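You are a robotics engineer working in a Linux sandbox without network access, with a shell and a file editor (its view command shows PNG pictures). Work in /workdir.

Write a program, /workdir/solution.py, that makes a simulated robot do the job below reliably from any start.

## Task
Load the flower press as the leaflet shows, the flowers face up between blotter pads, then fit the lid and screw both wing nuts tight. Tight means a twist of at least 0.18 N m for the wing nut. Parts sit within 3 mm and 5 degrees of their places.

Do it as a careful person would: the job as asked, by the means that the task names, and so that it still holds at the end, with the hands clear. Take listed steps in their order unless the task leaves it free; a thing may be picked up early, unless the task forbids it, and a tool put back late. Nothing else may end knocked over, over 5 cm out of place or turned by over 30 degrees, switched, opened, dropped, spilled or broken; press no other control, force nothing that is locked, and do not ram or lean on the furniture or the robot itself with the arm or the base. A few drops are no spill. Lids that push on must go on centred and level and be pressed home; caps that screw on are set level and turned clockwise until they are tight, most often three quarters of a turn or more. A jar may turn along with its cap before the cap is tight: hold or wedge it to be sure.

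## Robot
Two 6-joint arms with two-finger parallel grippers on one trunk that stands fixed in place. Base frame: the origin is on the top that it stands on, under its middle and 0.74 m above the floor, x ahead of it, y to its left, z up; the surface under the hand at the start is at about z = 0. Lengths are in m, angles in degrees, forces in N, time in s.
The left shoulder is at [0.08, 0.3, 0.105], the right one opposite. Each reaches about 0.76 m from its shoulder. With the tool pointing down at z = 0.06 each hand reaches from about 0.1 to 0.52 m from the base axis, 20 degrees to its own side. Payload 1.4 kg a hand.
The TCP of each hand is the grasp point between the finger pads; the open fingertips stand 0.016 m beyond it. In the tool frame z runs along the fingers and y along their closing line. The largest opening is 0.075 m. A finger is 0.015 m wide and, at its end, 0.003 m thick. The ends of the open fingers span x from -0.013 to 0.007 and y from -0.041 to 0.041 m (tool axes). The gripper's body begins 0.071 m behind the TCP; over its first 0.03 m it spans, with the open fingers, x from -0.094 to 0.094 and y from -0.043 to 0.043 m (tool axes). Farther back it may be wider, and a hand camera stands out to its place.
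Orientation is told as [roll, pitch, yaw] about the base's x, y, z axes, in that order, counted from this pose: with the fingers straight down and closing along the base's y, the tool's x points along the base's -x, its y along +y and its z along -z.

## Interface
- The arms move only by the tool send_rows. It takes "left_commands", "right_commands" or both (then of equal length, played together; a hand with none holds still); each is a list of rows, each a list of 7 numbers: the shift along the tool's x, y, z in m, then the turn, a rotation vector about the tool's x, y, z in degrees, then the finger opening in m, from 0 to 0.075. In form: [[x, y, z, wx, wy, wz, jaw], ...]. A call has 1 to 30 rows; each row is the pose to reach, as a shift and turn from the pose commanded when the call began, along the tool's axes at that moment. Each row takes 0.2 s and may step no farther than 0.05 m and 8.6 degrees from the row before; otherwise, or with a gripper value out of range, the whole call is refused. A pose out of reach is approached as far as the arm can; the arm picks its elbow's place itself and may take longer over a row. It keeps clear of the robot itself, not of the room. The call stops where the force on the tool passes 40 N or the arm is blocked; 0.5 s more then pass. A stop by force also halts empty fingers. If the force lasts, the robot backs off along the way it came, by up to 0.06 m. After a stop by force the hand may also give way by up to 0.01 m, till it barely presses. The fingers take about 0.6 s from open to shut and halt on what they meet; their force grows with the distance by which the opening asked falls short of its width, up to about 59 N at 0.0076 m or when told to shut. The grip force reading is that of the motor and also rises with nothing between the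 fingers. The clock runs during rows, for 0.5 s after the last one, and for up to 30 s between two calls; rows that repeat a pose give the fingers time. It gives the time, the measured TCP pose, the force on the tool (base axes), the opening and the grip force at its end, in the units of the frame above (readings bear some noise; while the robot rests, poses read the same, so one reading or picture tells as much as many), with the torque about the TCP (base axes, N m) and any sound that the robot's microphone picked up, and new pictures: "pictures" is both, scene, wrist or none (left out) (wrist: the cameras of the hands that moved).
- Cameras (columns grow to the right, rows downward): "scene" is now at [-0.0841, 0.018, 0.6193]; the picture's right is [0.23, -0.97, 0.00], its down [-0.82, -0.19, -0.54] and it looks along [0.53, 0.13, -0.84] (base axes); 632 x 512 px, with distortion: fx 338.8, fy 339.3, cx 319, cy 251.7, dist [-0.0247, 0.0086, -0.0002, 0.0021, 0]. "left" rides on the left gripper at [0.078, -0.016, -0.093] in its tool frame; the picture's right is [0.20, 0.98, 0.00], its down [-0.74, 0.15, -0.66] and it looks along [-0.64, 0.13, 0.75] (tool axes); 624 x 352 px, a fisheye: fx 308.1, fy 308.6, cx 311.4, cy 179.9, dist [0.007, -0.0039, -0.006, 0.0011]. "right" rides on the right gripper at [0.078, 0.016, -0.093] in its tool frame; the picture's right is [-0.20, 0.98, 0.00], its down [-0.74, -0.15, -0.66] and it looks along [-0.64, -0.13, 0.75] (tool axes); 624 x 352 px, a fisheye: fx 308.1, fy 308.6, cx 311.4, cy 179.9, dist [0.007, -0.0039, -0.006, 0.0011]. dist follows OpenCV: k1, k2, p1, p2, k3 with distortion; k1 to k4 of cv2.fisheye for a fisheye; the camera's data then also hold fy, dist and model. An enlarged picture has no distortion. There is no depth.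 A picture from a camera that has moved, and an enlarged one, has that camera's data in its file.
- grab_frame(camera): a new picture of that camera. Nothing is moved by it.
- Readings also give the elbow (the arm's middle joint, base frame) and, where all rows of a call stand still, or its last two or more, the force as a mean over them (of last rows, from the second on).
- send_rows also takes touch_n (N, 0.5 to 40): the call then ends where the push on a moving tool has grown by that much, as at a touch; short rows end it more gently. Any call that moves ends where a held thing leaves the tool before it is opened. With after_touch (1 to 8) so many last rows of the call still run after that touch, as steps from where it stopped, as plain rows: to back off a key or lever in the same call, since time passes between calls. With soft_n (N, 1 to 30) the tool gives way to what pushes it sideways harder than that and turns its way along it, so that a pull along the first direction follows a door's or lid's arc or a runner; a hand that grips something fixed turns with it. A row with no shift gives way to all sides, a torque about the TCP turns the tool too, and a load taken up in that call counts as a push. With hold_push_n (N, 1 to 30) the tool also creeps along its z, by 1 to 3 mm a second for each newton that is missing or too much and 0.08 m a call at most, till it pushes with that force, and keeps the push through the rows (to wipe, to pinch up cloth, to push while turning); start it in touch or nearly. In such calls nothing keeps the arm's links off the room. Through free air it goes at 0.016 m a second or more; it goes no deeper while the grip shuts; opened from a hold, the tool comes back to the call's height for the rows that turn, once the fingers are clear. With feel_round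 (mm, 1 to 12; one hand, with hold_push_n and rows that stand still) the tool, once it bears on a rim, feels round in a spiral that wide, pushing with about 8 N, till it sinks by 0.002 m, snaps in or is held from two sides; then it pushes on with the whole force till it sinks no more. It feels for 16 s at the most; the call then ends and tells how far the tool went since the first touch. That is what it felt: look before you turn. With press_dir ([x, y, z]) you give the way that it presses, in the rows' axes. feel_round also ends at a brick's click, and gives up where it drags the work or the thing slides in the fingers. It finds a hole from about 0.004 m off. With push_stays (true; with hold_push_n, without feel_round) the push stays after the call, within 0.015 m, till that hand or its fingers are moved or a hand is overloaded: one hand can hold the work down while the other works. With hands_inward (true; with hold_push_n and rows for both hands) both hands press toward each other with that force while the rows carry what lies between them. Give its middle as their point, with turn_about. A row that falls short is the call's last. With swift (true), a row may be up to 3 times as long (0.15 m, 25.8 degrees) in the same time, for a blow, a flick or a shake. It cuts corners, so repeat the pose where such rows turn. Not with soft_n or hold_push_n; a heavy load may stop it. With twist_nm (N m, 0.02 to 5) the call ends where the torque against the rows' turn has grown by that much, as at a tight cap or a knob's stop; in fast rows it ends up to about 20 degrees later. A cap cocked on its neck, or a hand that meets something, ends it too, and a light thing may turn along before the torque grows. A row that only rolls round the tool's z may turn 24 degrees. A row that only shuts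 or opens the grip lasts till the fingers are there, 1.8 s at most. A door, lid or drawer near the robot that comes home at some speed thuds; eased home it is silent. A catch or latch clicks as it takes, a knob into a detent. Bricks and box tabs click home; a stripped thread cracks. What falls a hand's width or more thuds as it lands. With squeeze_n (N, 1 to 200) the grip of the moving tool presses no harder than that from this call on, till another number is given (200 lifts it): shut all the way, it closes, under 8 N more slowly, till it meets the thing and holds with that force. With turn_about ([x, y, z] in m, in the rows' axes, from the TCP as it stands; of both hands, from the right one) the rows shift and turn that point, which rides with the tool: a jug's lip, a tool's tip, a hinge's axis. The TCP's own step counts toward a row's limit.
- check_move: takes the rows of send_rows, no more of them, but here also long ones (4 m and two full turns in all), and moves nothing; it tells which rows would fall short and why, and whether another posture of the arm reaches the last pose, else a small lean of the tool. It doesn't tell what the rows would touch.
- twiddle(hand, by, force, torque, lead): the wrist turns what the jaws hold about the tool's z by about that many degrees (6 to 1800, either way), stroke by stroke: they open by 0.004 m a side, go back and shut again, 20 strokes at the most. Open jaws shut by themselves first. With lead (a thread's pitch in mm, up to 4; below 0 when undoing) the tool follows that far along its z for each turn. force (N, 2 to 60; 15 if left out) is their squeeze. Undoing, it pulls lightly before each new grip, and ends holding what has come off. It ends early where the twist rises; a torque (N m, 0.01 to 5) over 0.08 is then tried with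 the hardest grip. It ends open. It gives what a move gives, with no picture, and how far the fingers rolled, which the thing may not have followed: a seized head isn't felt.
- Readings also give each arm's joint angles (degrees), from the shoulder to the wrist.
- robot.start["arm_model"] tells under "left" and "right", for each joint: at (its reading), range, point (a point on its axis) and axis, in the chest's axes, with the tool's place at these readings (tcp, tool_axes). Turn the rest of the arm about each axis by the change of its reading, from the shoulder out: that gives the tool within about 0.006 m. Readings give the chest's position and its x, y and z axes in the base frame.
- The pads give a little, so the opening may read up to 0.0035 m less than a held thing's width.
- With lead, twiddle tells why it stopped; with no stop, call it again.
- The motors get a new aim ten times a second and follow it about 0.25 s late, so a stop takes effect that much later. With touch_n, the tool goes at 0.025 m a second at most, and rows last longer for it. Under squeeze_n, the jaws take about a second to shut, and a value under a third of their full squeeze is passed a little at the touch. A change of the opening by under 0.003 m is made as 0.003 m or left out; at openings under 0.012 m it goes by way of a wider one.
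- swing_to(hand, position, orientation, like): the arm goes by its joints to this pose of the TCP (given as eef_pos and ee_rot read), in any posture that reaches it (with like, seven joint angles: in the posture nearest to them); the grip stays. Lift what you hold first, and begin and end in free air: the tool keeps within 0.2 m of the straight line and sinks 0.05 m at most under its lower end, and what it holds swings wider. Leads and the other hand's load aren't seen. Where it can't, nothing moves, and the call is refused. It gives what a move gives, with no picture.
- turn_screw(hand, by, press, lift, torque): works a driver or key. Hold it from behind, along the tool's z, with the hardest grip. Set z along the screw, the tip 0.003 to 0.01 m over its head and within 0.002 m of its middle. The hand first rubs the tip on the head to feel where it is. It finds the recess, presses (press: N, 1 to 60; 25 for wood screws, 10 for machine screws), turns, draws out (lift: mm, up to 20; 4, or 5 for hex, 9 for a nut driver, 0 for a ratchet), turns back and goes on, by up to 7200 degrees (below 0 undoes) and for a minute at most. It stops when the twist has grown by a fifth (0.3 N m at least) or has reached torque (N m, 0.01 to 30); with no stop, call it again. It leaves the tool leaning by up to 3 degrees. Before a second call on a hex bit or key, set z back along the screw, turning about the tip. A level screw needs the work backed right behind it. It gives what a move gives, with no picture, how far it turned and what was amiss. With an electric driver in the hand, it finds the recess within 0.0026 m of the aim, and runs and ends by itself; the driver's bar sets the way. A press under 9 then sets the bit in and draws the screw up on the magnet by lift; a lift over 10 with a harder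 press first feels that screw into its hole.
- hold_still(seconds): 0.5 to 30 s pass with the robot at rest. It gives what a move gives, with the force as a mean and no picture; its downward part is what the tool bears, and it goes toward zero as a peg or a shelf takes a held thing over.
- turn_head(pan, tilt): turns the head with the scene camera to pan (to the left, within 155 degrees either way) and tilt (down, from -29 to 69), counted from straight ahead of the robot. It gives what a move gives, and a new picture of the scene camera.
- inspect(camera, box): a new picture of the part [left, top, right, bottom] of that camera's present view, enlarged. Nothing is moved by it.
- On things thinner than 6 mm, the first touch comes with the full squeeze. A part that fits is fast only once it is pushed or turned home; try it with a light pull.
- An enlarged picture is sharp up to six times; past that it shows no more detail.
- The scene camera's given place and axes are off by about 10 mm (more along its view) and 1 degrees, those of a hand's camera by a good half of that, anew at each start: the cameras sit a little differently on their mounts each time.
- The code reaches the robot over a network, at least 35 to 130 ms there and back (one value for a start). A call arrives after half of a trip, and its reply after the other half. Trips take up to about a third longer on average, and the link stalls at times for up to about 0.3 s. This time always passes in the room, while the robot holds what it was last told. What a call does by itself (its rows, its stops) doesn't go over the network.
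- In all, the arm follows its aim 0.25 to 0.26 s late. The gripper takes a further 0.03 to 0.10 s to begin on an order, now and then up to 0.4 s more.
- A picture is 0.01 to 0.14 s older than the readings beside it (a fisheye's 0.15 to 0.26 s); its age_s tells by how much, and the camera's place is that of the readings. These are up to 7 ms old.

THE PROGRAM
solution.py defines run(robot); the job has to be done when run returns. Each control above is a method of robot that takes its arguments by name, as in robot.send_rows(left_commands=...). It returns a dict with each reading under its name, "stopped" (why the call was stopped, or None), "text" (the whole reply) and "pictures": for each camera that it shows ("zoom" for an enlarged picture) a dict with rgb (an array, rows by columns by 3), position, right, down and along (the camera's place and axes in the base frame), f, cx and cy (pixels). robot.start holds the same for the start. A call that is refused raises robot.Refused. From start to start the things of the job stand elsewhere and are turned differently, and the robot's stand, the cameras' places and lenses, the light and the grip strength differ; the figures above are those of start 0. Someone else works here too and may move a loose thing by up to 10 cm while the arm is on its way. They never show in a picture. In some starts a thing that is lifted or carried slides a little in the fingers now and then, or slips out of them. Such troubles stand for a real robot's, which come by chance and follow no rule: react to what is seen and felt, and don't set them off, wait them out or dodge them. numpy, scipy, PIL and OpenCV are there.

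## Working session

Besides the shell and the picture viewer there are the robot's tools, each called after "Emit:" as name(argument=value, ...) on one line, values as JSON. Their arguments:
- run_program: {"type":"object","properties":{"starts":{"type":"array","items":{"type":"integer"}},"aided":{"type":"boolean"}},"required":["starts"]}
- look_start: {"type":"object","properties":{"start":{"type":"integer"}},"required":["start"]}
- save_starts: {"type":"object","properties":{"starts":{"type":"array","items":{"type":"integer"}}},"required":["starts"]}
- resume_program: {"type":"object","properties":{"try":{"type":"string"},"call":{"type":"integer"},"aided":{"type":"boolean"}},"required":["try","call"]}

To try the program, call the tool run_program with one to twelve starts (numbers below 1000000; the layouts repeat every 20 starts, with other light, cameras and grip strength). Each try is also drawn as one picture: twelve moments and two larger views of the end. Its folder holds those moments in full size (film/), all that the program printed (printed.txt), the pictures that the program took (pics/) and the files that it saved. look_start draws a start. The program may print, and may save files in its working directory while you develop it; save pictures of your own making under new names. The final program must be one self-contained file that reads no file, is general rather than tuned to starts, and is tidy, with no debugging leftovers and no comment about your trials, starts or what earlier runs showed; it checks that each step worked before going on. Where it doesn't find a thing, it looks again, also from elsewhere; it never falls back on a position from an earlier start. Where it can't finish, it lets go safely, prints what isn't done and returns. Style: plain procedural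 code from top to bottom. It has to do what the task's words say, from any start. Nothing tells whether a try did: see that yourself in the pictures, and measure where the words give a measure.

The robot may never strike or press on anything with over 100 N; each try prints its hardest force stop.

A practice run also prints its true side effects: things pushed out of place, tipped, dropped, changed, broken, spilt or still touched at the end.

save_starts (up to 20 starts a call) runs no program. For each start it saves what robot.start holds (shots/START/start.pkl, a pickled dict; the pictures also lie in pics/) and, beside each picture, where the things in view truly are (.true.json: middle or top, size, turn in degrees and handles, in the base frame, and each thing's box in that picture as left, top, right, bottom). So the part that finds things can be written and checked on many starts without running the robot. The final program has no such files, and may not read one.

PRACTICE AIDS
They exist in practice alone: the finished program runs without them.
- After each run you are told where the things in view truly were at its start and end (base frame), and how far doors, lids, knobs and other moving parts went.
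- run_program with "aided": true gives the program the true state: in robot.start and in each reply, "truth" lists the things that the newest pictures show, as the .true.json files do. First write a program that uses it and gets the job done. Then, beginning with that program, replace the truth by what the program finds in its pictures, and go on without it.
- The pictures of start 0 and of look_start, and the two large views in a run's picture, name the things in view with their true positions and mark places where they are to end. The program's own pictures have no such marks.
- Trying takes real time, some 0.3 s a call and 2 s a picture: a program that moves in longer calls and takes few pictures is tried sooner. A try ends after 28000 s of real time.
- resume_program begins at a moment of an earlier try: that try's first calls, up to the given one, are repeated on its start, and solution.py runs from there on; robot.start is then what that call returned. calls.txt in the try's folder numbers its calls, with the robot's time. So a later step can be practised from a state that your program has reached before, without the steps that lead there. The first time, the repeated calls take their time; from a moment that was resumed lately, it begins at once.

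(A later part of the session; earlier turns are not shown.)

```bash
cd /workdir && ls && wc -l src/*.py && cat build.sh && cat solution.py
```

```text
__pycache__
build.sh
core.py
dev.py
devrun.py
dv.py
fit0.py
kin.py
mont.py
pics
plot.py
runs
shots
solution.py
src
start0
tmp
   40 src/00_head.py
   75 src/10_geom.py
  274 src/20_arm.py
  134 src/30_cam.py
  145 src/40_edges.py
  178 src/50_calib.py
  846 total
#!/bin/bash
cd /workdir && cat src/*.py | python3 -c "import sys; print(sys.stdin.read().rstrip())" > core.py && python3 -c "import core"
import sys; sys.path.insert(0,'/workdir')
from devrun import *
def main(R):
    def onfit(r,view,kind,T,*a,**k):
        if r.count: dbg('fit',kind,T[:3,3].round(3),'share %.2f'%r.share,r.count,(gap(r.T,T)*np.r_[[1000]*3,[1/DEG]*3]).round(1)); keep(kind,view,kind=kind,T0=T,T=r.T,share=r.share)
    spy('fit_slab',onfit); spy('adjust',lambda r: dbg('adjust',job.misfit.round(1)))
    set_up(R)
    for a in job.arms: park(a)
    core.first_survey(); checkpoint('survey')
    core.calibrate(); checkpoint('cal')
    for m in job.marks: dbg(m.kind,m.T[:3,3],heading(m.T)/DEG)
    for a in job.arms: dbg(a.name,(a.errors[:15]/DEG).round(2),(a.errors[15:18]*1000).round(1),(a.errors[18:]/DEG).round(2),(a.lag/DEG).round(2).tolist())
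def run(robot): guarded(robot,main)
```

```bash
cd /workdir && cat src/00_head.py src/10_geom.py src/20_arm.py
```

```text
"""Loads the flower press as its leaflet shows, fits the lid and screws both wing nuts tight.

The arms' readings are off by some degrees, so the program first calibrates arms and cameras on the
parts, whose shapes it knows. The left hand then does the work at the press; the right hand passes
it the flowers that lie beyond its reach.
"""
from types import SimpleNamespace as Bag

import cv2
import numpy as np
from scipy.ndimage import gaussian_filter1d
from scipy.optimize import least_squares, nnls

DEG = np.pi / 180
UP = np.array([0.0, 0.0, 1.0])

# The kit, in metres. Slabs are given as half length, half width and thickness.
LAYERS = ("yellow", "purple", "pink")
SLAB = {"base": (0.105, 0.040, 0.014), "pad": (0.100, 0.028, 0.006), "lid": (0.105, 0.029, 0.012)}
BOARD_TOP = 0.008
RESTING_TOP = {"base": 0.022, "pad": 0.022, "lid": 0.020}
BOLT_X, BOLT_R, BOLT_TOP = 0.083, 0.003, 0.096
SPOT_PITCH, SPOT_R = 0.048, 0.02075
FLOWER_R, FLOWER_H = 0.019, 0.009

# The robot.
JOINTS = [0, 1, 3, 4, 5, 6]
TIP = 0.016
WRIST = (-0.0445, 0.0, -0.166)
OPEN = 0.075
TRAVEL_Z = 0.128
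RUN_UP = np.array([1.0, 1.0, 1.0, -1.0, 1.0, 1.0])

job = Bag()


class Trouble(Exception):
    """A step that could not be done."""


# ---------------------------------------------------------------- geometry

def spin(vector):
    return cv2.Rodrigues(np.array(vector, float))[0]


def spin_vector(R):
    axis = np.array([R[2, 1] - R[1, 2], R[0, 2] - R[2, 0], R[1, 0] - R[0, 1]]) / 2
    sine, cosine = np.linalg.norm(axis), (R[0, 0] + R[1, 1] + R[2, 2] - 1) / 2
    if sine < 1e-4:
        return axis if cosine > 0 else cv2.Rodrigues(np.ascontiguousarray(R))[0].ravel()
    return axis * np.arctan2(sine, cosine) / sine


def pose(R=np.eye(3), p=(0, 0, 0)):
    T = np.eye(4)
    T[:3, :3], T[:3, 3] = R, p
    return T


def inverse(T):
    return pose(T[:3, :3].T, -T[:3, :3].T @ T[:3, 3])


def apply(T, points):
    return np.asarray(points, float) @ T[:3, :3].T + T[:3, 3]


def nudged(T, twist):
    """The pose shifted, and turned about its own origin, along the base's axes."""
    return pose(spin(twist[3:]) @ T[:3, :3], T[:3, 3] + twist[:3])


def gap(goal, T):
    return np.r_[goal[:3, 3] - T[:3, 3], spin_vector(goal[:3, :3] @ T[:3, :3].T)]


def raised(T, dz):
    return pose(T[:3, :3], T[:3, 3] + dz * UP)


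def level(x, y, z, yaw):
    return pose(spin(yaw * UP), (x, y, z))


def heading(T):
    return np.arctan2(T[1, 0], T[0, 0])


def tilt(T):
    return np.arccos(min(1.0, abs(T[2, 2])))


def wrap(angle, period=2 * np.pi):
    return (angle + period / 2) % period - period / 2


def unit(v):
    return v / (np.linalg.norm(v, axis=-1, keepdims=True) + 1e-12)


def apart(a, b):
    return float(np.hypot(a[0] - b[0], a[1] - b[1]))


def squared(axes):
    U, _, V = np.linalg.svd(np.array(axes, float).T)
    return U @ V


def hand_axes(yaw, lean=0.0, roll=0.0):
    """Fingers down, the hand's camera facing along yaw; lean swings the fingertips that way."""
    return spin(yaw * UP) @ spin([0, -lean, 0]) @ spin([roll, 0, 0]) @ np.diag([-1.0, 1.0, -1.0])


# ---------------------------------------------------------------- arms

def make_arm(name, start):
    model, chest = start["arm_model"][name], np.array(start["chest position"])
    arm = Bag(name=name, zero=np.array(model["at"])[JOINTS] * DEG,
              limits=np.array(model["range"])[JOINTS] * DEG,
              points=np.array(model["point"])[JOINTS] + chest,
              axes=unit(np.array(model["axis"])[JOINTS]),
              home=pose(squared(model["tool_axes"]), np.array(model["tcp"]) + chest))
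    arm.command = arm.home
    arm.motor = arm.zero.copy()
    arm.slack = np.zeros(6)
    arm.lag = np.array([[-0.6, -1.6, -1.2, -1.0, -0.9, -1.1], [0.55, 1.1, 1.1, 1.0, 1.0, 1.1]]) * DEG
    arm.mount = inverse(arm.home) @ camera_pose(start["pictures"][name])
    arm.errors = ERROR_MEAN.copy()
    arm.jaw = arm.width = OPEN
    arm.squeeze = None
    arm.tint = None
    return arm


# An arm's errors: joint offsets, play, sag for each metre of lever, shift and turn of the camera.
ERROR_MEAN = np.r_[np.zeros(6), np.array([0.2, 0, 0, 0.2, 0.2, 0.2]) * DEG, np.zeros(9)]
ERROR_SPREAD = np.r_[np.full(6, 3 * DEG), np.full(6, 0.05 * DEG), np.full(3, 1.5 * DEG),
                     np.full(3, 0.005), np.full(3, 1 * DEG)]


def chain(arm, q):
    """The tool's pose at these joint angles, and each joint's place and axis."""
    R, p, places, axes = np.eye(3), np.zeros(3), [], []
    for point, axis, turn in zip(arm.points, arm.axes, q - arm.zero):
        places.append(R @ point + p)
        axes.append(R @ axis)
        R = R @ spin(axis * turn)
        p = places[-1] - R @ point
    return pose(R, p) @ arm.home, np.array(places), np.array(axes)


def jacobian(point, places, axes):
    return np.vstack([np.cross(axes, point - places).T, axes.T])


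def solve(arm, T, seed):
    """The joint angles nearest to the seed that give this pose, or None."""
    q = seed.copy()
    for _ in range(40):
        here, places, axes = chain(arm, q)
        miss = gap(T, here)
        if np.abs(miss).max() < 2e-6:
            return q
        J = jacobian(here[:3, 3], places, axes)
        step = np.linalg.solve(J.T @ J + 1e-6 * np.eye(6), J.T @ miss)
        q += step * min(1.0, 0.4 / np.abs(step).max())
    return None


def bend(arm, q, errors):
    """By how much the links stand off their motors, play aside."""
    T, places, axes = chain(arm, q)
    lever = np.cross(axes[1:4], places[5] - places[1:4]) @ -UP
    return errors[:6] + np.r_[0, errors[12:15] * lever, 0, 0]


def links(arm, motor, slack, errors):
    return motor + bend(arm, motor, errors) + errors[6:12] * slack


def posture(arm):
    return links(arm, arm.motor, arm.slack, arm.errors)


def tool(arm):
    """Where the tool truly is."""
    return chain(arm, posture(arm))[0]


def within_limits(arm, q, margin=2.5 * DEG):
    motor = q - arm.errors[:6]
    return bool(np.all(motor > arm.limits[:, 0] + margin) and np.all(motor < arm.limits[:, 1] - margin)
                and motor[2] > 24 * DEG)


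def reach(arm, T, margin=2.5 * DEG):
    """The elbow-up posture for a pose of the tool, or None if the arm cannot take it."""
    away = apply(T, WRIST) - arm.points[0]
    azimuth = np.arctan2(away[1], away[0])
    facing = np.arctan2(-T[0, 1], T[1, 1])
    sense = np.sign(arm.axes[[0, 5], 2])
    seed = np.array([azimuth * sense[0], 0.3, 1.5, 1.3, np.pi / 2, wrap(facing - azimuth) * sense[1]])
    q = solve(arm, T, seed)
    return q if q is not None and within_limits(arm, q, margin) else None


def leaned(arm, T, most, point=(0, 0, TIP), margin=2.5 * DEG):
    """The pose, leaned outward about a point of the tool no more than the arm needs; or None."""
    pivot = apply(T, point)
    axis = unit(np.cross(pivot - arm.points[0], UP))
    for lean in np.arange(0, most + 1e-6, 1.5 * DEG):
        R = spin(axis * lean) @ T[:3, :3]
        candidate = pose(R, pivot - R @ point)
        if reach(arm, candidate, margin) is not None:
            return candidate
    return None


def read_pose(reply, name):
    roll, pitch, yaw = np.array(reply[name + "_ee_rot"]) * DEG
    return pose(hand_axes(yaw, -pitch, roll), reply[name + "_eef_pos"])


def take_reading(arm, reply):
    rough = np.array(reply[arm.name + "_joint angles"])[JOINTS] * DEG
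    picture = (reply.get("pictures") or {}).get(arm.name)
    read = camera_pose(picture) @ inverse(arm.mount) if picture else read_pose(reply, arm.name)
    motor = solve(arm, read, rough)
    if motor is None or np.abs(motor - rough).max() > 0.5 * DEG:
        motor = rough
    arm.slack = np.clip(arm.slack - (motor - arm.motor) / np.maximum(arm.errors[6:12], 0.02 * DEG), -1, 1)
    arm.motor, arm.width, arm.reply = motor, reply[arm.name + "_width"], reply


def send(arm, commands, jaws=None, **options):
    """Plays joint commands as rows, with more rows between those that lie too far apart."""
    jaws = [arm.jaw] * len(commands) if jaws is None else jaws
    steps, last = [], arm.command
    for q, jaw in zip(commands, jaws):
        T = chain(arm, q)[0]
        way = gap(T, last)
        turn = spin_vector(last[:3, :3].T @ T[:3, :3])
        widest = 23 if np.linalg.norm(way[:3]) < 1e-6 and np.hypot(*turn[:2]) < 1e-5 else 8.4
        count = int(max(np.linalg.norm(way[:3]) / 0.048, np.linalg.norm(turn) / (widest * DEG))) + 1
        steps += [(nudged(last, way * k / count), jaw) for k in range(1, count + 1)]
        last = T
    for first in range(0, len(steps), 30):
        rows = []
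        for T, jaw in steps[first:first + 30]:
            local = inverse(arm.command) @ T
            rows.append([float(v) for v in (*local[:3, 3], *spin_vector(local[:3, :3]) / DEG, jaw)])
        extra = {k: v for k, v in options.items() if k != "pictures" or first + 30 >= len(steps)}
        reply = job.robot.send_rows(**{arm.name + "_commands": rows}, **extra)
        arm.command, arm.jaw = T, jaw
        take_reading(arm, reply)
        if reply["stopped"] or any("out of reach" in key for key in reply):
            arm.command = read_pose(reply, arm.name)
            return False
    return True


def motor_for(arm, q, direction):
    """The motor angles that bring the links to q, coming along the direction."""
    return q - bend(arm, q - arm.errors[:6], arm.errors) + arm.errors[6:12] * direction


def lag_along(arm, direction):
    """How far a command must lead its motor to overcome friction; midway for a joint at rest."""
    return arm.lag.mean(0) + direction * (arm.lag[1] - arm.lag[0]) / 2


def commands_for(arm, path):
    """Joint commands that make the links follow a path in spite of friction and play."""
    commands, at, motor, direction = [], posture(arm), arm.motor, np.zeros(6)
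    for q in path:
        moves = np.abs(q - at) > 0.08 * DEG
        direction = np.where(moves, np.sign(q - at), direction)
        motor = np.where(moves, motor_for(arm, q, direction), motor)
        at = np.where(moves, q, at)
        commands.append(motor + lag_along(arm, direction))
    return commands, motor, direction


def route(arm, start, goal, step):
    """Postures from one to another, with the tool on a straight line."""
    a, b = chain(arm, start)[0], chain(arm, goal)[0]
    count = int(max(np.linalg.norm(b[:3, 3] - a[:3, 3]) / step, np.abs(goal - start).max() / (7.5 * DEG))) + 1
    path = []
    for share in np.arange(1, count + 1) / count:
        rough = start + share * (goal - start)
        q = solve(arm, pose(chain(arm, rough)[0][:3, :3], a[:3, 3] + share * (b[:3, 3] - a[:3, 3])), rough)
        path.append(q if q is not None and within_limits(arm, q, 1.5 * DEG) else rough)
    return path


def run_up(arm, q):
    """Commands that back every joint off and bring it to q from the same side as always."""
    motor = motor_for(arm, q, RUN_UP)
    back = motor - RUN_UP * 0.9 * DEG + lag_along(arm, -RUN_UP)
    end = motor + lag_along(arm, RUN_UP)
    ramp = [end - RUN_UP * short * DEG for short in (0.9, 0.6, 0.3, 0, 0, 0)]
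    return [back, back] + ramp + [motor + lag_along(arm, 0)], motor


def learn_lag(arm, motor, direction, rate):
    miss = np.clip(motor - arm.motor, -0.5 * DEG, 0.5 * DEG)
    arm.lag[0] += rate * miss * (direction < 0)
    arm.lag[1] += rate * miss * (direction > 0)


def move(arm, goals, step=0.03, exact=False, jaw=None, **options):
    """Takes the tool through these poses. An exact move ends with a run-up, which needs free air."""
    path, q = [], posture(arm)
    for T in goals:
        goal = reach(arm, T, 1.2 * DEG)
        if goal is None:
            raise Trouble("the %s hand cannot reach %s" % (arm.name, T[:3, 3].round(3)))
        path += route(arm, q, goal, step)
        q = goal
    if exact:
        ending, motor = run_up(arm, q)
        commands = commands_for(arm, path[:-1])[0] + ending
    else:
        commands, motor, direction = commands_for(arm, path)
        commands += [commands[-1]] * 2 + [motor + lag_along(arm, 0)]
    done = send(arm, commands, None if jaw is None else [jaw] * len(commands), **options)
    if done and exact:
        arm.slack = -RUN_UP
        learn_lag(arm, motor, RUN_UP, 0.6)
    return done


def settle(arm, goal, tolerance, point=(0, 0, TIP), span=0.02):
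    """Brings a point that rides with the tool to its goal; span is the lever on which yaw counts."""
    weights = np.array([1, 1, 0.6, 0.015, 0.015, span])
    work = pose(p=point)
    primed = bool(np.all(arm.slack * RUN_UP < -0.5))
    for _ in range(14):
        T, places, axes = chain(arm, posture(arm))
        miss = weights * gap(goal @ work, T @ work)
        if np.linalg.norm(miss) < tolerance:
            return True
        J = weights[:, None] * jacobian((T @ work)[:3, 3], places, axes) * RUN_UP
        step = nnls(np.vstack([J, np.diag([0.03, 0.06, 0.06, 0.02, 0.015, 0.005])]), np.r_[miss, np.zeros(6)])[0]
        step[step < 0.04 * DEG] = 0
        if primed and step.any() and np.linalg.norm(J @ step - miss) < 0.8 * tolerance:
            motor, direction = arm.motor + RUN_UP * step, RUN_UP * (step > 0)
            send(arm, [motor + lag_along(arm, direction)] * 3 + [motor + lag_along(arm, 0)])
            learn_lag(arm, motor, direction, 0.5)
        else:
            move(arm, [goal], exact=True)
            primed = True
    return False


def highest(arm, T, z):
    """The pose lifted to a height; drawn in toward the shoulder where the arm needs that."""
    inward = unit((arm.points[0] - T[:3, 3]) * [1, 1, 0])
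    for pull in np.arange(0, 0.2, 0.01):
        lifted = pose(T[:3, :3], np.r_[T[:2, 3], max(z, T[2, 3])] + pull * inward)
        if reach(arm, lifted) is not None:
            return lifted
    return T


def travel(arm, goal, height=TRAVEL_Z, **options):
    """Goes up, across and down to the goal."""
    here = tool(arm)
    over = [highest(arm, T, height) for T in (here, goal) if T[2, 3] < height - 0.005]
    return move(arm, [T for T in over if reach(arm, T, 1.2 * DEG) is not None] + [goal], **options)


def set_jaw(arm, opening, rows=1, **options):
    rest = arm.motor + lag_along(arm, 0)
    send(arm, [rest] * rows, [opening] * rows, **options)
    return arm.width


def park(arm):
    """Takes the hand to its own side, out of the scene camera's way."""
    side = np.sign(arm.points[0][1])
    x, y = arm.points[0][:2] + ((0.10, 0.20) if side > 0 else (0.22, -0.10))
    goal = pose(hand_axes(35 * DEG if side > 0 else 0), (x, y, TRAVEL_Z))
    if apart(tool(arm)[:3, 3], goal[:3, 3]) > 0.03:
        travel(arm, goal, step=0.04)
```

```bash
cd /workdir && cat src/30_cam.py src/40_edges.py
```

```text
# ---------------------------------------------------------------- pictures

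def camera_pose(picture):
    return pose(squared([picture["right"], picture["down"], picture["along"]]), picture["position"])


def project(view, points):
    """The pixels at which points of the base frame show."""
    lens = view.lens
    x, y, z = np.moveaxis((np.asarray(points, float) - view.T[:3, 3]) @ view.T[:3, :3], -1, 0)
    if lens.get("model") == "fisheye":
        radius = np.hypot(x, y) + 1e-12
        angle = np.minimum(np.arctan2(radius, z), 1.5)
        scale = angle * np.polyval([*lens["dist"][::-1], 1], angle ** 2) / radius
        u, v = x * scale, y * scale
    else:
        u, v = x / np.maximum(z, 1e-3), y / np.maximum(z, 1e-3)
        if "dist" in lens:
            k1, k2, p1, p2, k3 = lens["dist"]
            r2 = np.minimum(u * u + v * v, 4)
            scale = 1 + r2 * (k1 + r2 * (k2 + r2 * k3))
            u, v = (u * scale + 2 * p1 * u * v + p2 * (r2 + 2 * u * u),
                    v * scale + p1 * (r2 + 2 * v * v) + 2 * p2 * u * v)
    return np.stack([lens["cx"] + lens["f"] * u, lens["cy"] + lens.get("fy", lens["f"]) * v], -1).clip(-3e3, 3e3)


def sample(image, pixels, outside=0.0):
    grid = pixels.reshape(len(pixels), -1, 2).astype(np.float32)
    values = cv2.remap(image, grid[..., 0], grid[..., 1], cv2.INTER_LINEAR,
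                       borderMode=cv2.BORDER_CONSTANT, borderValue=(outside,) * 4)
    return values.reshape(pixels.shape[:-1] + image.shape[2:])


def make_view(picture, T, tint):
    """A picture with its camera's pose, and two hue maps that count from the board's colour."""
    rgb = np.asarray(picture["rgb"], np.float32) + 4
    log = np.log(rgb)
    tint = (0, 0) if tint is None else tint
    view = Bag(lens={k: v for k, v in picture.items() if k != "rgb"}, T=T, rgb=rgb,
               red=log[..., 0] - log[..., 1] - np.float32(tint[0]),
               yellow=log[..., 1] - log[..., 2] - np.float32(tint[1]),
               light=rgb.mean(2), clear=np.ones(rgb.shape[:2], np.float32))
    view.clear[:3] = view.clear[-3:] = view.clear[:, :3] = view.clear[:, -3:] = 0
    return view


def hide(view, corners, margin=3):
    """Marks the part of the picture that a convex body covers."""
    corners = np.asarray(corners)
    share = np.linspace(0, 1, 5)[:, None, None, None]
    points = (corners[:, None] * share + corners[None] * (1 - share)).reshape(-1, 3)
    hull = cv2.convexHull(project(view, points).round().astype(np.int32))
    view.clear = view.clear.copy()
    cv2.fillConvexPoly(view.clear, hull, 0)
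    cv2.polylines(view.clear, [hull], True, 0, 2 * margin + 1)


def finger_parts(width):
    """Convex pieces of both fingers, in the tool's frame."""
    rings = [(TIP, -0.005, 0.005, 0.003), (-0.008, -0.014, 0.010, 0.007), (-0.058, -0.030, 0.020, 0.028),
             (-0.075, -0.030, 0.020, 0.028)]
    return [np.array([(x, side * (width / 2 + y), z) for z, x0, x1, thick in rings[k:k + 2]
                      for x in (x0, x1) for y in (0, thick)]) for side in (-1, 1) for k in range(3)]


def eye(arm, motor, slack, errors):
    T = chain(arm, links(arm, motor, slack, errors))[0]
    return T @ nudged(arm.mount, errors[15:])


def hand_view(arm, picture=None):
    """What the hand's camera sees now."""
    if picture is None:
        reply = arm.reply if arm.name in (arm.reply.get("pictures") or {}) else job.robot.grab_frame(camera=arm.name)
        picture = reply["pictures"][arm.name]
        arm.reply = {}
    view = make_view(picture, eye(arm, arm.motor, arm.slack, arm.errors), arm.tint)
    for part in finger_parts(arm.width):
        hide(view, apply(tool(arm), part), job.finger_margin)
    return view


def zoom_box(view, points):
    pixels = project(view, points)
    height, width = view.clear.shape
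    low, high = pixels.min(0).clip(0, [width - 20, height - 20]), pixels.max(0).clip(20, [width, height])
    return [int(low[0]), int(low[1]), int(high[0]), int(high[1])]


def scene_view(points):
    """An enlarged picture from the scene camera that takes in these points."""
    job.scene.T = nudged(job.scene_given, job.scene_errors)
    picture = job.robot.inspect(camera="scene", box=zoom_box(job.scene, points))["pictures"]["zoom"]
    view = make_view(picture, job.scene.T, job.scene_tint)
    for arm in job.arms:
        T, places, _ = chain(arm, posture(arm))
        spine = [arm.points[0] * [1, 1, 0], *places[1:5], T[:3, 3] - 0.06 * T[:3, 2]]
        for a, b in zip(spine, spine[1:]):
            hide(view, np.vstack([box_corners(0.03, 0.03, -0.03, 0.03) + end for end in (a, b)]))
        for part in finger_parts(arm.width) + [box_corners(0.1, 0.045, -0.11, -0.07)]:
            hide(view, apply(T, part))
    return view


def box_corners(half_x, half_y, low, high):
    return np.array([(x, y, z) for x in (-half_x, half_x) for y in (-half_y, half_y) for z in (low, high)])


def ground_grid(centre, half_x, half_y, z, cell):
    xs, ys = np.arange(-half_x, half_x + 1e-9, cell), np.arange(-half_y, half_y + 1e-9, cell)
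    return np.stack(np.broadcast_arrays(centre[0] + xs[:, None], centre[1] + ys[None], z), -1)


def ramp(values, low, high):
    return np.clip((values - low) / (high - low), 0, 1).astype(np.float32)


def likeness(view, kind):
    """From 0 to 1, how much each pixel has the colour of this kind of thing."""
    red, yellow = (cv2.GaussianBlur(channel, (0, 0), 0.8) for channel in (view.red, view.yellow))
    if kind == "pad":
        return ramp(red + 0.5 * yellow, -0.09, -0.19) * ramp(yellow, -0.6, -0.45)
    if kind in ("base", "lid"):
        return ramp(red, 0.07, 0.15) * ramp(yellow, -0.15, -0.02) * ramp(yellow - red, 0.4, 0.2)
    if kind == "board":
        return ramp(np.abs(red), 0.08, 0.04) * ramp(np.abs(yellow), 0.14, 0.08)
    rosy = ramp(red - 0.45 * yellow, 0.16, 0.3) * ramp(yellow, -0.12, -0.28)
    if kind == "purple":
        return rosy * ramp(red + 0.4 * yellow, 0.0, -0.06)
    if kind == "pink":
        return rosy * ramp(red + 0.4 * yellow, -0.06, 0.0)
    return ramp(yellow - red, 0.18, 0.42)


# ---------------------------------------------------------------- fitting known shapes to pictures

# An edge point holds: place, direction along the edge, direction across it, rounding and its look.
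PALE_ENDS, DARK_LINE, RED_ENDS, LIGHT_ENDS = range(4)


def straight(a, b, across, look, step=0.005, rounding=0.0):
    a, b = np.array(a, float), np.array(b, float)
    count = max(2, round(np.linalg.norm(b - a) / step))
    return np.array([[*a + (b - a) * (k + 0.5) / count, *unit(b - a), *across, rounding, look]
                     for k in range(count)])


def oval(centre, rx, ry, count, look, inward=False, yaw=0.0):
    angle = (np.arange(count) + 0.5) * 2 * np.pi / count
    cos, sin, zero = np.cos(angle), np.sin(angle), np.zeros(count)
    R = spin(yaw * UP).T
    return np.c_[np.c_[rx * cos, ry * sin, zero] @ R + centre, unit(np.c_[-rx * sin, ry * cos, zero]) @ R,
                 unit(np.c_[ry * cos, rx * sin, zero]) @ R * (-1 if inward else 1), zero, zero + look]


def placed(T, edges):
    R = T[:3, :3].T
    return np.c_[apply(T, edges[:, :3]), edges[:, 3:6] @ R, edges[:, 6:9] @ R, edges[:, 9:]]


def slab_edges(kind, camera, bolts_from=0.0, holes=True):
    """The edges of a slab, from the middle of its top, as a camera at this place sees them."""
    length, width, thick = SLAB[kind]
    bevel = 0.0 if kind == "pad" else 0.0015
    parts = []
    for out, far, along, half in (((1, 0, 0), length, (0, 1, 0), width), ((0, 1, 0), width, (1, 0, 0), length)):
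        for sign in (-1, 1):
            out_, along_ = sign * np.array(out, float), (half - 0.005) * np.array(along, float)
            near = kind != "pad" and camera @ out_ > far
            middle = (far - bevel) * out_ - (thick - bevel if near else bevel) * UP
            parts.append(straight(middle - along_, middle + along_, out_, PALE_ENDS if kind == "pad" else RED_ENDS,
                                  0.006 if half > 0.05 else 0.003, bevel))
    if kind == "pad":
        parts += [oval((k * SPOT_PITCH, 0, 0), SPOT_R, SPOT_R, 28, DARK_LINE) for k in (-1, 0, 1)]
    if kind != "base" and holes:
        parts += [oval((k * BOLT_X, 0, 0), 0.0042, 0.0042, 10, LIGHT_ENDS, True) for k in (-1, 1)]
    if kind == "lid":
        for x, size in ((-0.04, 0.012), (0.0, 0.018), (0.04, 0.012)):
            for yaw in np.arange(8) * 45 * DEG:
                centre = (x + 0.635 * size * np.cos(yaw), 0.635 * size * np.sin(yaw), 0)
                parts.append(oval(centre, 0.365 * size, 0.15 * size, 4, LIGHT_ENDS, True, yaw))
    if kind == "base":
        for x in (-BOLT_X, BOLT_X):
            across = unit(np.cross(UP, camera - (x, 0, 0)))
            top = BOLT_TOP - RESTING_TOP["base"] - 0.002
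            parts += [straight((x, 0, min(bolts_from + 0.003, top - 0.005)), (x, 0, top), side * across,
                               RED_ENDS, 0.005, -BOLT_R) for side in (-1, 1)]
    return np.vstack(parts)


def outline_points(view, edges):
    """Where edges lie as seen from the camera: a rounded edge shows at its silhouette."""
    side = unit(np.cross(edges[:, 3:6], edges[:, :3] - view.T[:3, 3]))
    side *= np.sign((side * edges[:, 6:9]).sum(1))[:, None]
    return edges[:, :3] + edges[:, 9:10] * side, side


def find_edges(view, edges, search):
    """For each edge point, the pixel nearby at which the picture shows such an edge."""
    points, side = outline_points(view, edges)
    pixel = project(view, points)
    along = unit(project(view, points + 1e-4 * edges[:, 3:6]) - pixel)
    normal = along[:, ::-1] * [-1, 1]
    normal *= np.sign(((project(view, points + 1e-4 * side) - pixel) * normal).sum(1))[:, None]
    offsets = np.arange(-search - 4, search + 4.1, 0.5)
    grid = (pixel[:, None, None] + offsets[None, :, None, None] * normal[:, None, None]
            + np.array([-1.2, 0, 1.2])[None, None, :, None] * along[:, None, None])
    look = edges[:, 10].astype(int)
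    profile = np.choose(look[:, None], [sample(channel, grid, 1.0).mean(2)
                                        for channel in (view.rgb[..., 2], view.light, view.red, view.light)])
    brightness = np.where(look[:, None] == RED_ENDS, 1.0, gaussian_filter1d(profile, 4, axis=1))
    response = np.where(look[:, None] == DARK_LINE, gaussian_filter1d(profile, 2.0, axis=1, order=2, truncate=6),
                        -gaussian_filter1d(profile, 2.0, axis=1, order=1))
    strength = response / brightness / np.array([0.015, 0.002, 0.008, 0.015])[look][:, None]
    peak = (response > np.roll(response, 1, 1)) & (response >= np.roll(response, -1, 1)) & (np.abs(offsets) <= search)
    score = np.where(peak & (strength > 1), np.minimum(strength, 3 + 0.1 * strength), 0)
    score *= np.exp(-0.5 * (offsets / search) ** 2)
    rows, best = np.arange(len(edges)), score.argmax(1).clip(1, len(offsets) - 2)
    before, top, after = (response[rows, best + k] for k in (-1, 0, 1))
    shift = offsets[best] + 0.25 * np.clip((before - after) / np.minimum(before - 2 * top + after, -1e-9), -1, 1)
    found = pixel + shift[:, None] * normal
    visible = sample(view.clear, pixel[:, None])[:, 0] > 0.99
    usable = visible & (score[rows, best] > 0) & (sample(view.clear, found[:, None])[:, 0] > 0.99)
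    return points, found, normal, usable, visible


def fit_shape(view, T, edges, spread, searches=(10, 6, 4, 2.5, 2)):
    """Fits a shape's pose to the picture. Spread is how far the first guess may be off, as a twist."""
    guess, prior = T, np.diag(1 / np.asarray(spread, float) ** 2)
    for search in searches:
        points, found, normal, usable, visible = find_edges(view, placed(T, edges), search)
        if usable.sum() < 12:
            return Bag(T=guess, share=0.0, count=0, information=prior * 0)
        local = apply(inverse(T), points[usable])
        found, normal, scale = found[usable], normal[usable], max(0.5, search / 4)
        for _ in range(4):
            points = apply(T, local)
            pixel = project(view, points)
            miss = ((found - pixel) * normal).sum(1)
            slope = np.stack([((project(view, points + 1e-5 * axis) - pixel) * normal).sum(1) / 1e-5
                              for axis in np.eye(3)], 1)
            J = np.c_[slope, np.cross(points - T[:3, 3], slope)]
            weight = 1 / (1 + (miss / scale) ** 2) / (2 * scale) ** 2
            information = J.T @ (weight[:, None] * J)
            T = nudged(T, np.linalg.solve(information + prior, J.T @ (weight * miss) + prior @ gap(guess, T)))
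    count = int((np.abs(miss) < 1.0).sum())
    return Bag(T=T, share=count / visible.sum(), count=count, information=information)


def fit_slab(view, kind, T, spread, searches=(10, 6, 4, 2.5, 2), **options):
    edges = slab_edges(kind, apply(inverse(T), view.T[:3, 3]), **options)
    return fit_shape(view, T, edges, spread, searches)


def slab_candidates(view, kind, centre, half_x, half_y, z, count, yaws=np.arange(0, 180, 4) * DEG):
    """The poses at which a slab's colour and size fit the picture best."""
    cell = 0.003
    length, width, thick = SLAB[kind]
    grid = ground_grid(centre, half_x + 0.12, half_y + 0.12, z - (0 if kind == "pad" else thick / 2), cell)
    pixels = project(view, grid)
    evidence = (2 * sample(likeness(view, kind), pixels) - 1) * sample(view.clear, pixels)
    offsets = ground_grid((0, 0), 0.126, 0.126, 0, cell)
    scores = []
    for yaw in yaws:
        local = np.abs(offsets @ spin(yaw * UP))
        beyond = np.maximum(local[..., 0] - length, local[..., 1] - width - (0 if kind == "pad" else 0.004))
        inside, rim, ring = beyond < 0, (beyond < 0) & (beyond > -0.01), (beyond > 0) & (beyond < 0.01)
        kernel = 0.25 * inside / inside.sum() + 0.25 * rim / rim.sum() - 0.5 * ring / ring.sum()
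        scores.append(cv2.filter2D(evidence, -1, kernel.astype(np.float32), borderType=cv2.BORDER_CONSTANT))
    best, turn = np.max(scores, 0), np.argmax(scores, 0)
    best[(np.abs(grid[..., :2] - centre[:2]) > (half_x, half_y)).any(-1)] = -1
    poses = []
    while len(poses) < count and best.max() > 0.15:
        at = np.unravel_index(best.argmax(), best.shape)
        poses.append(level(*grid[at][:2], z, yaws[turn[at]]))
        best[np.linalg.norm(grid - grid[at], axis=-1) < 0.045] = -1
    return poses
```

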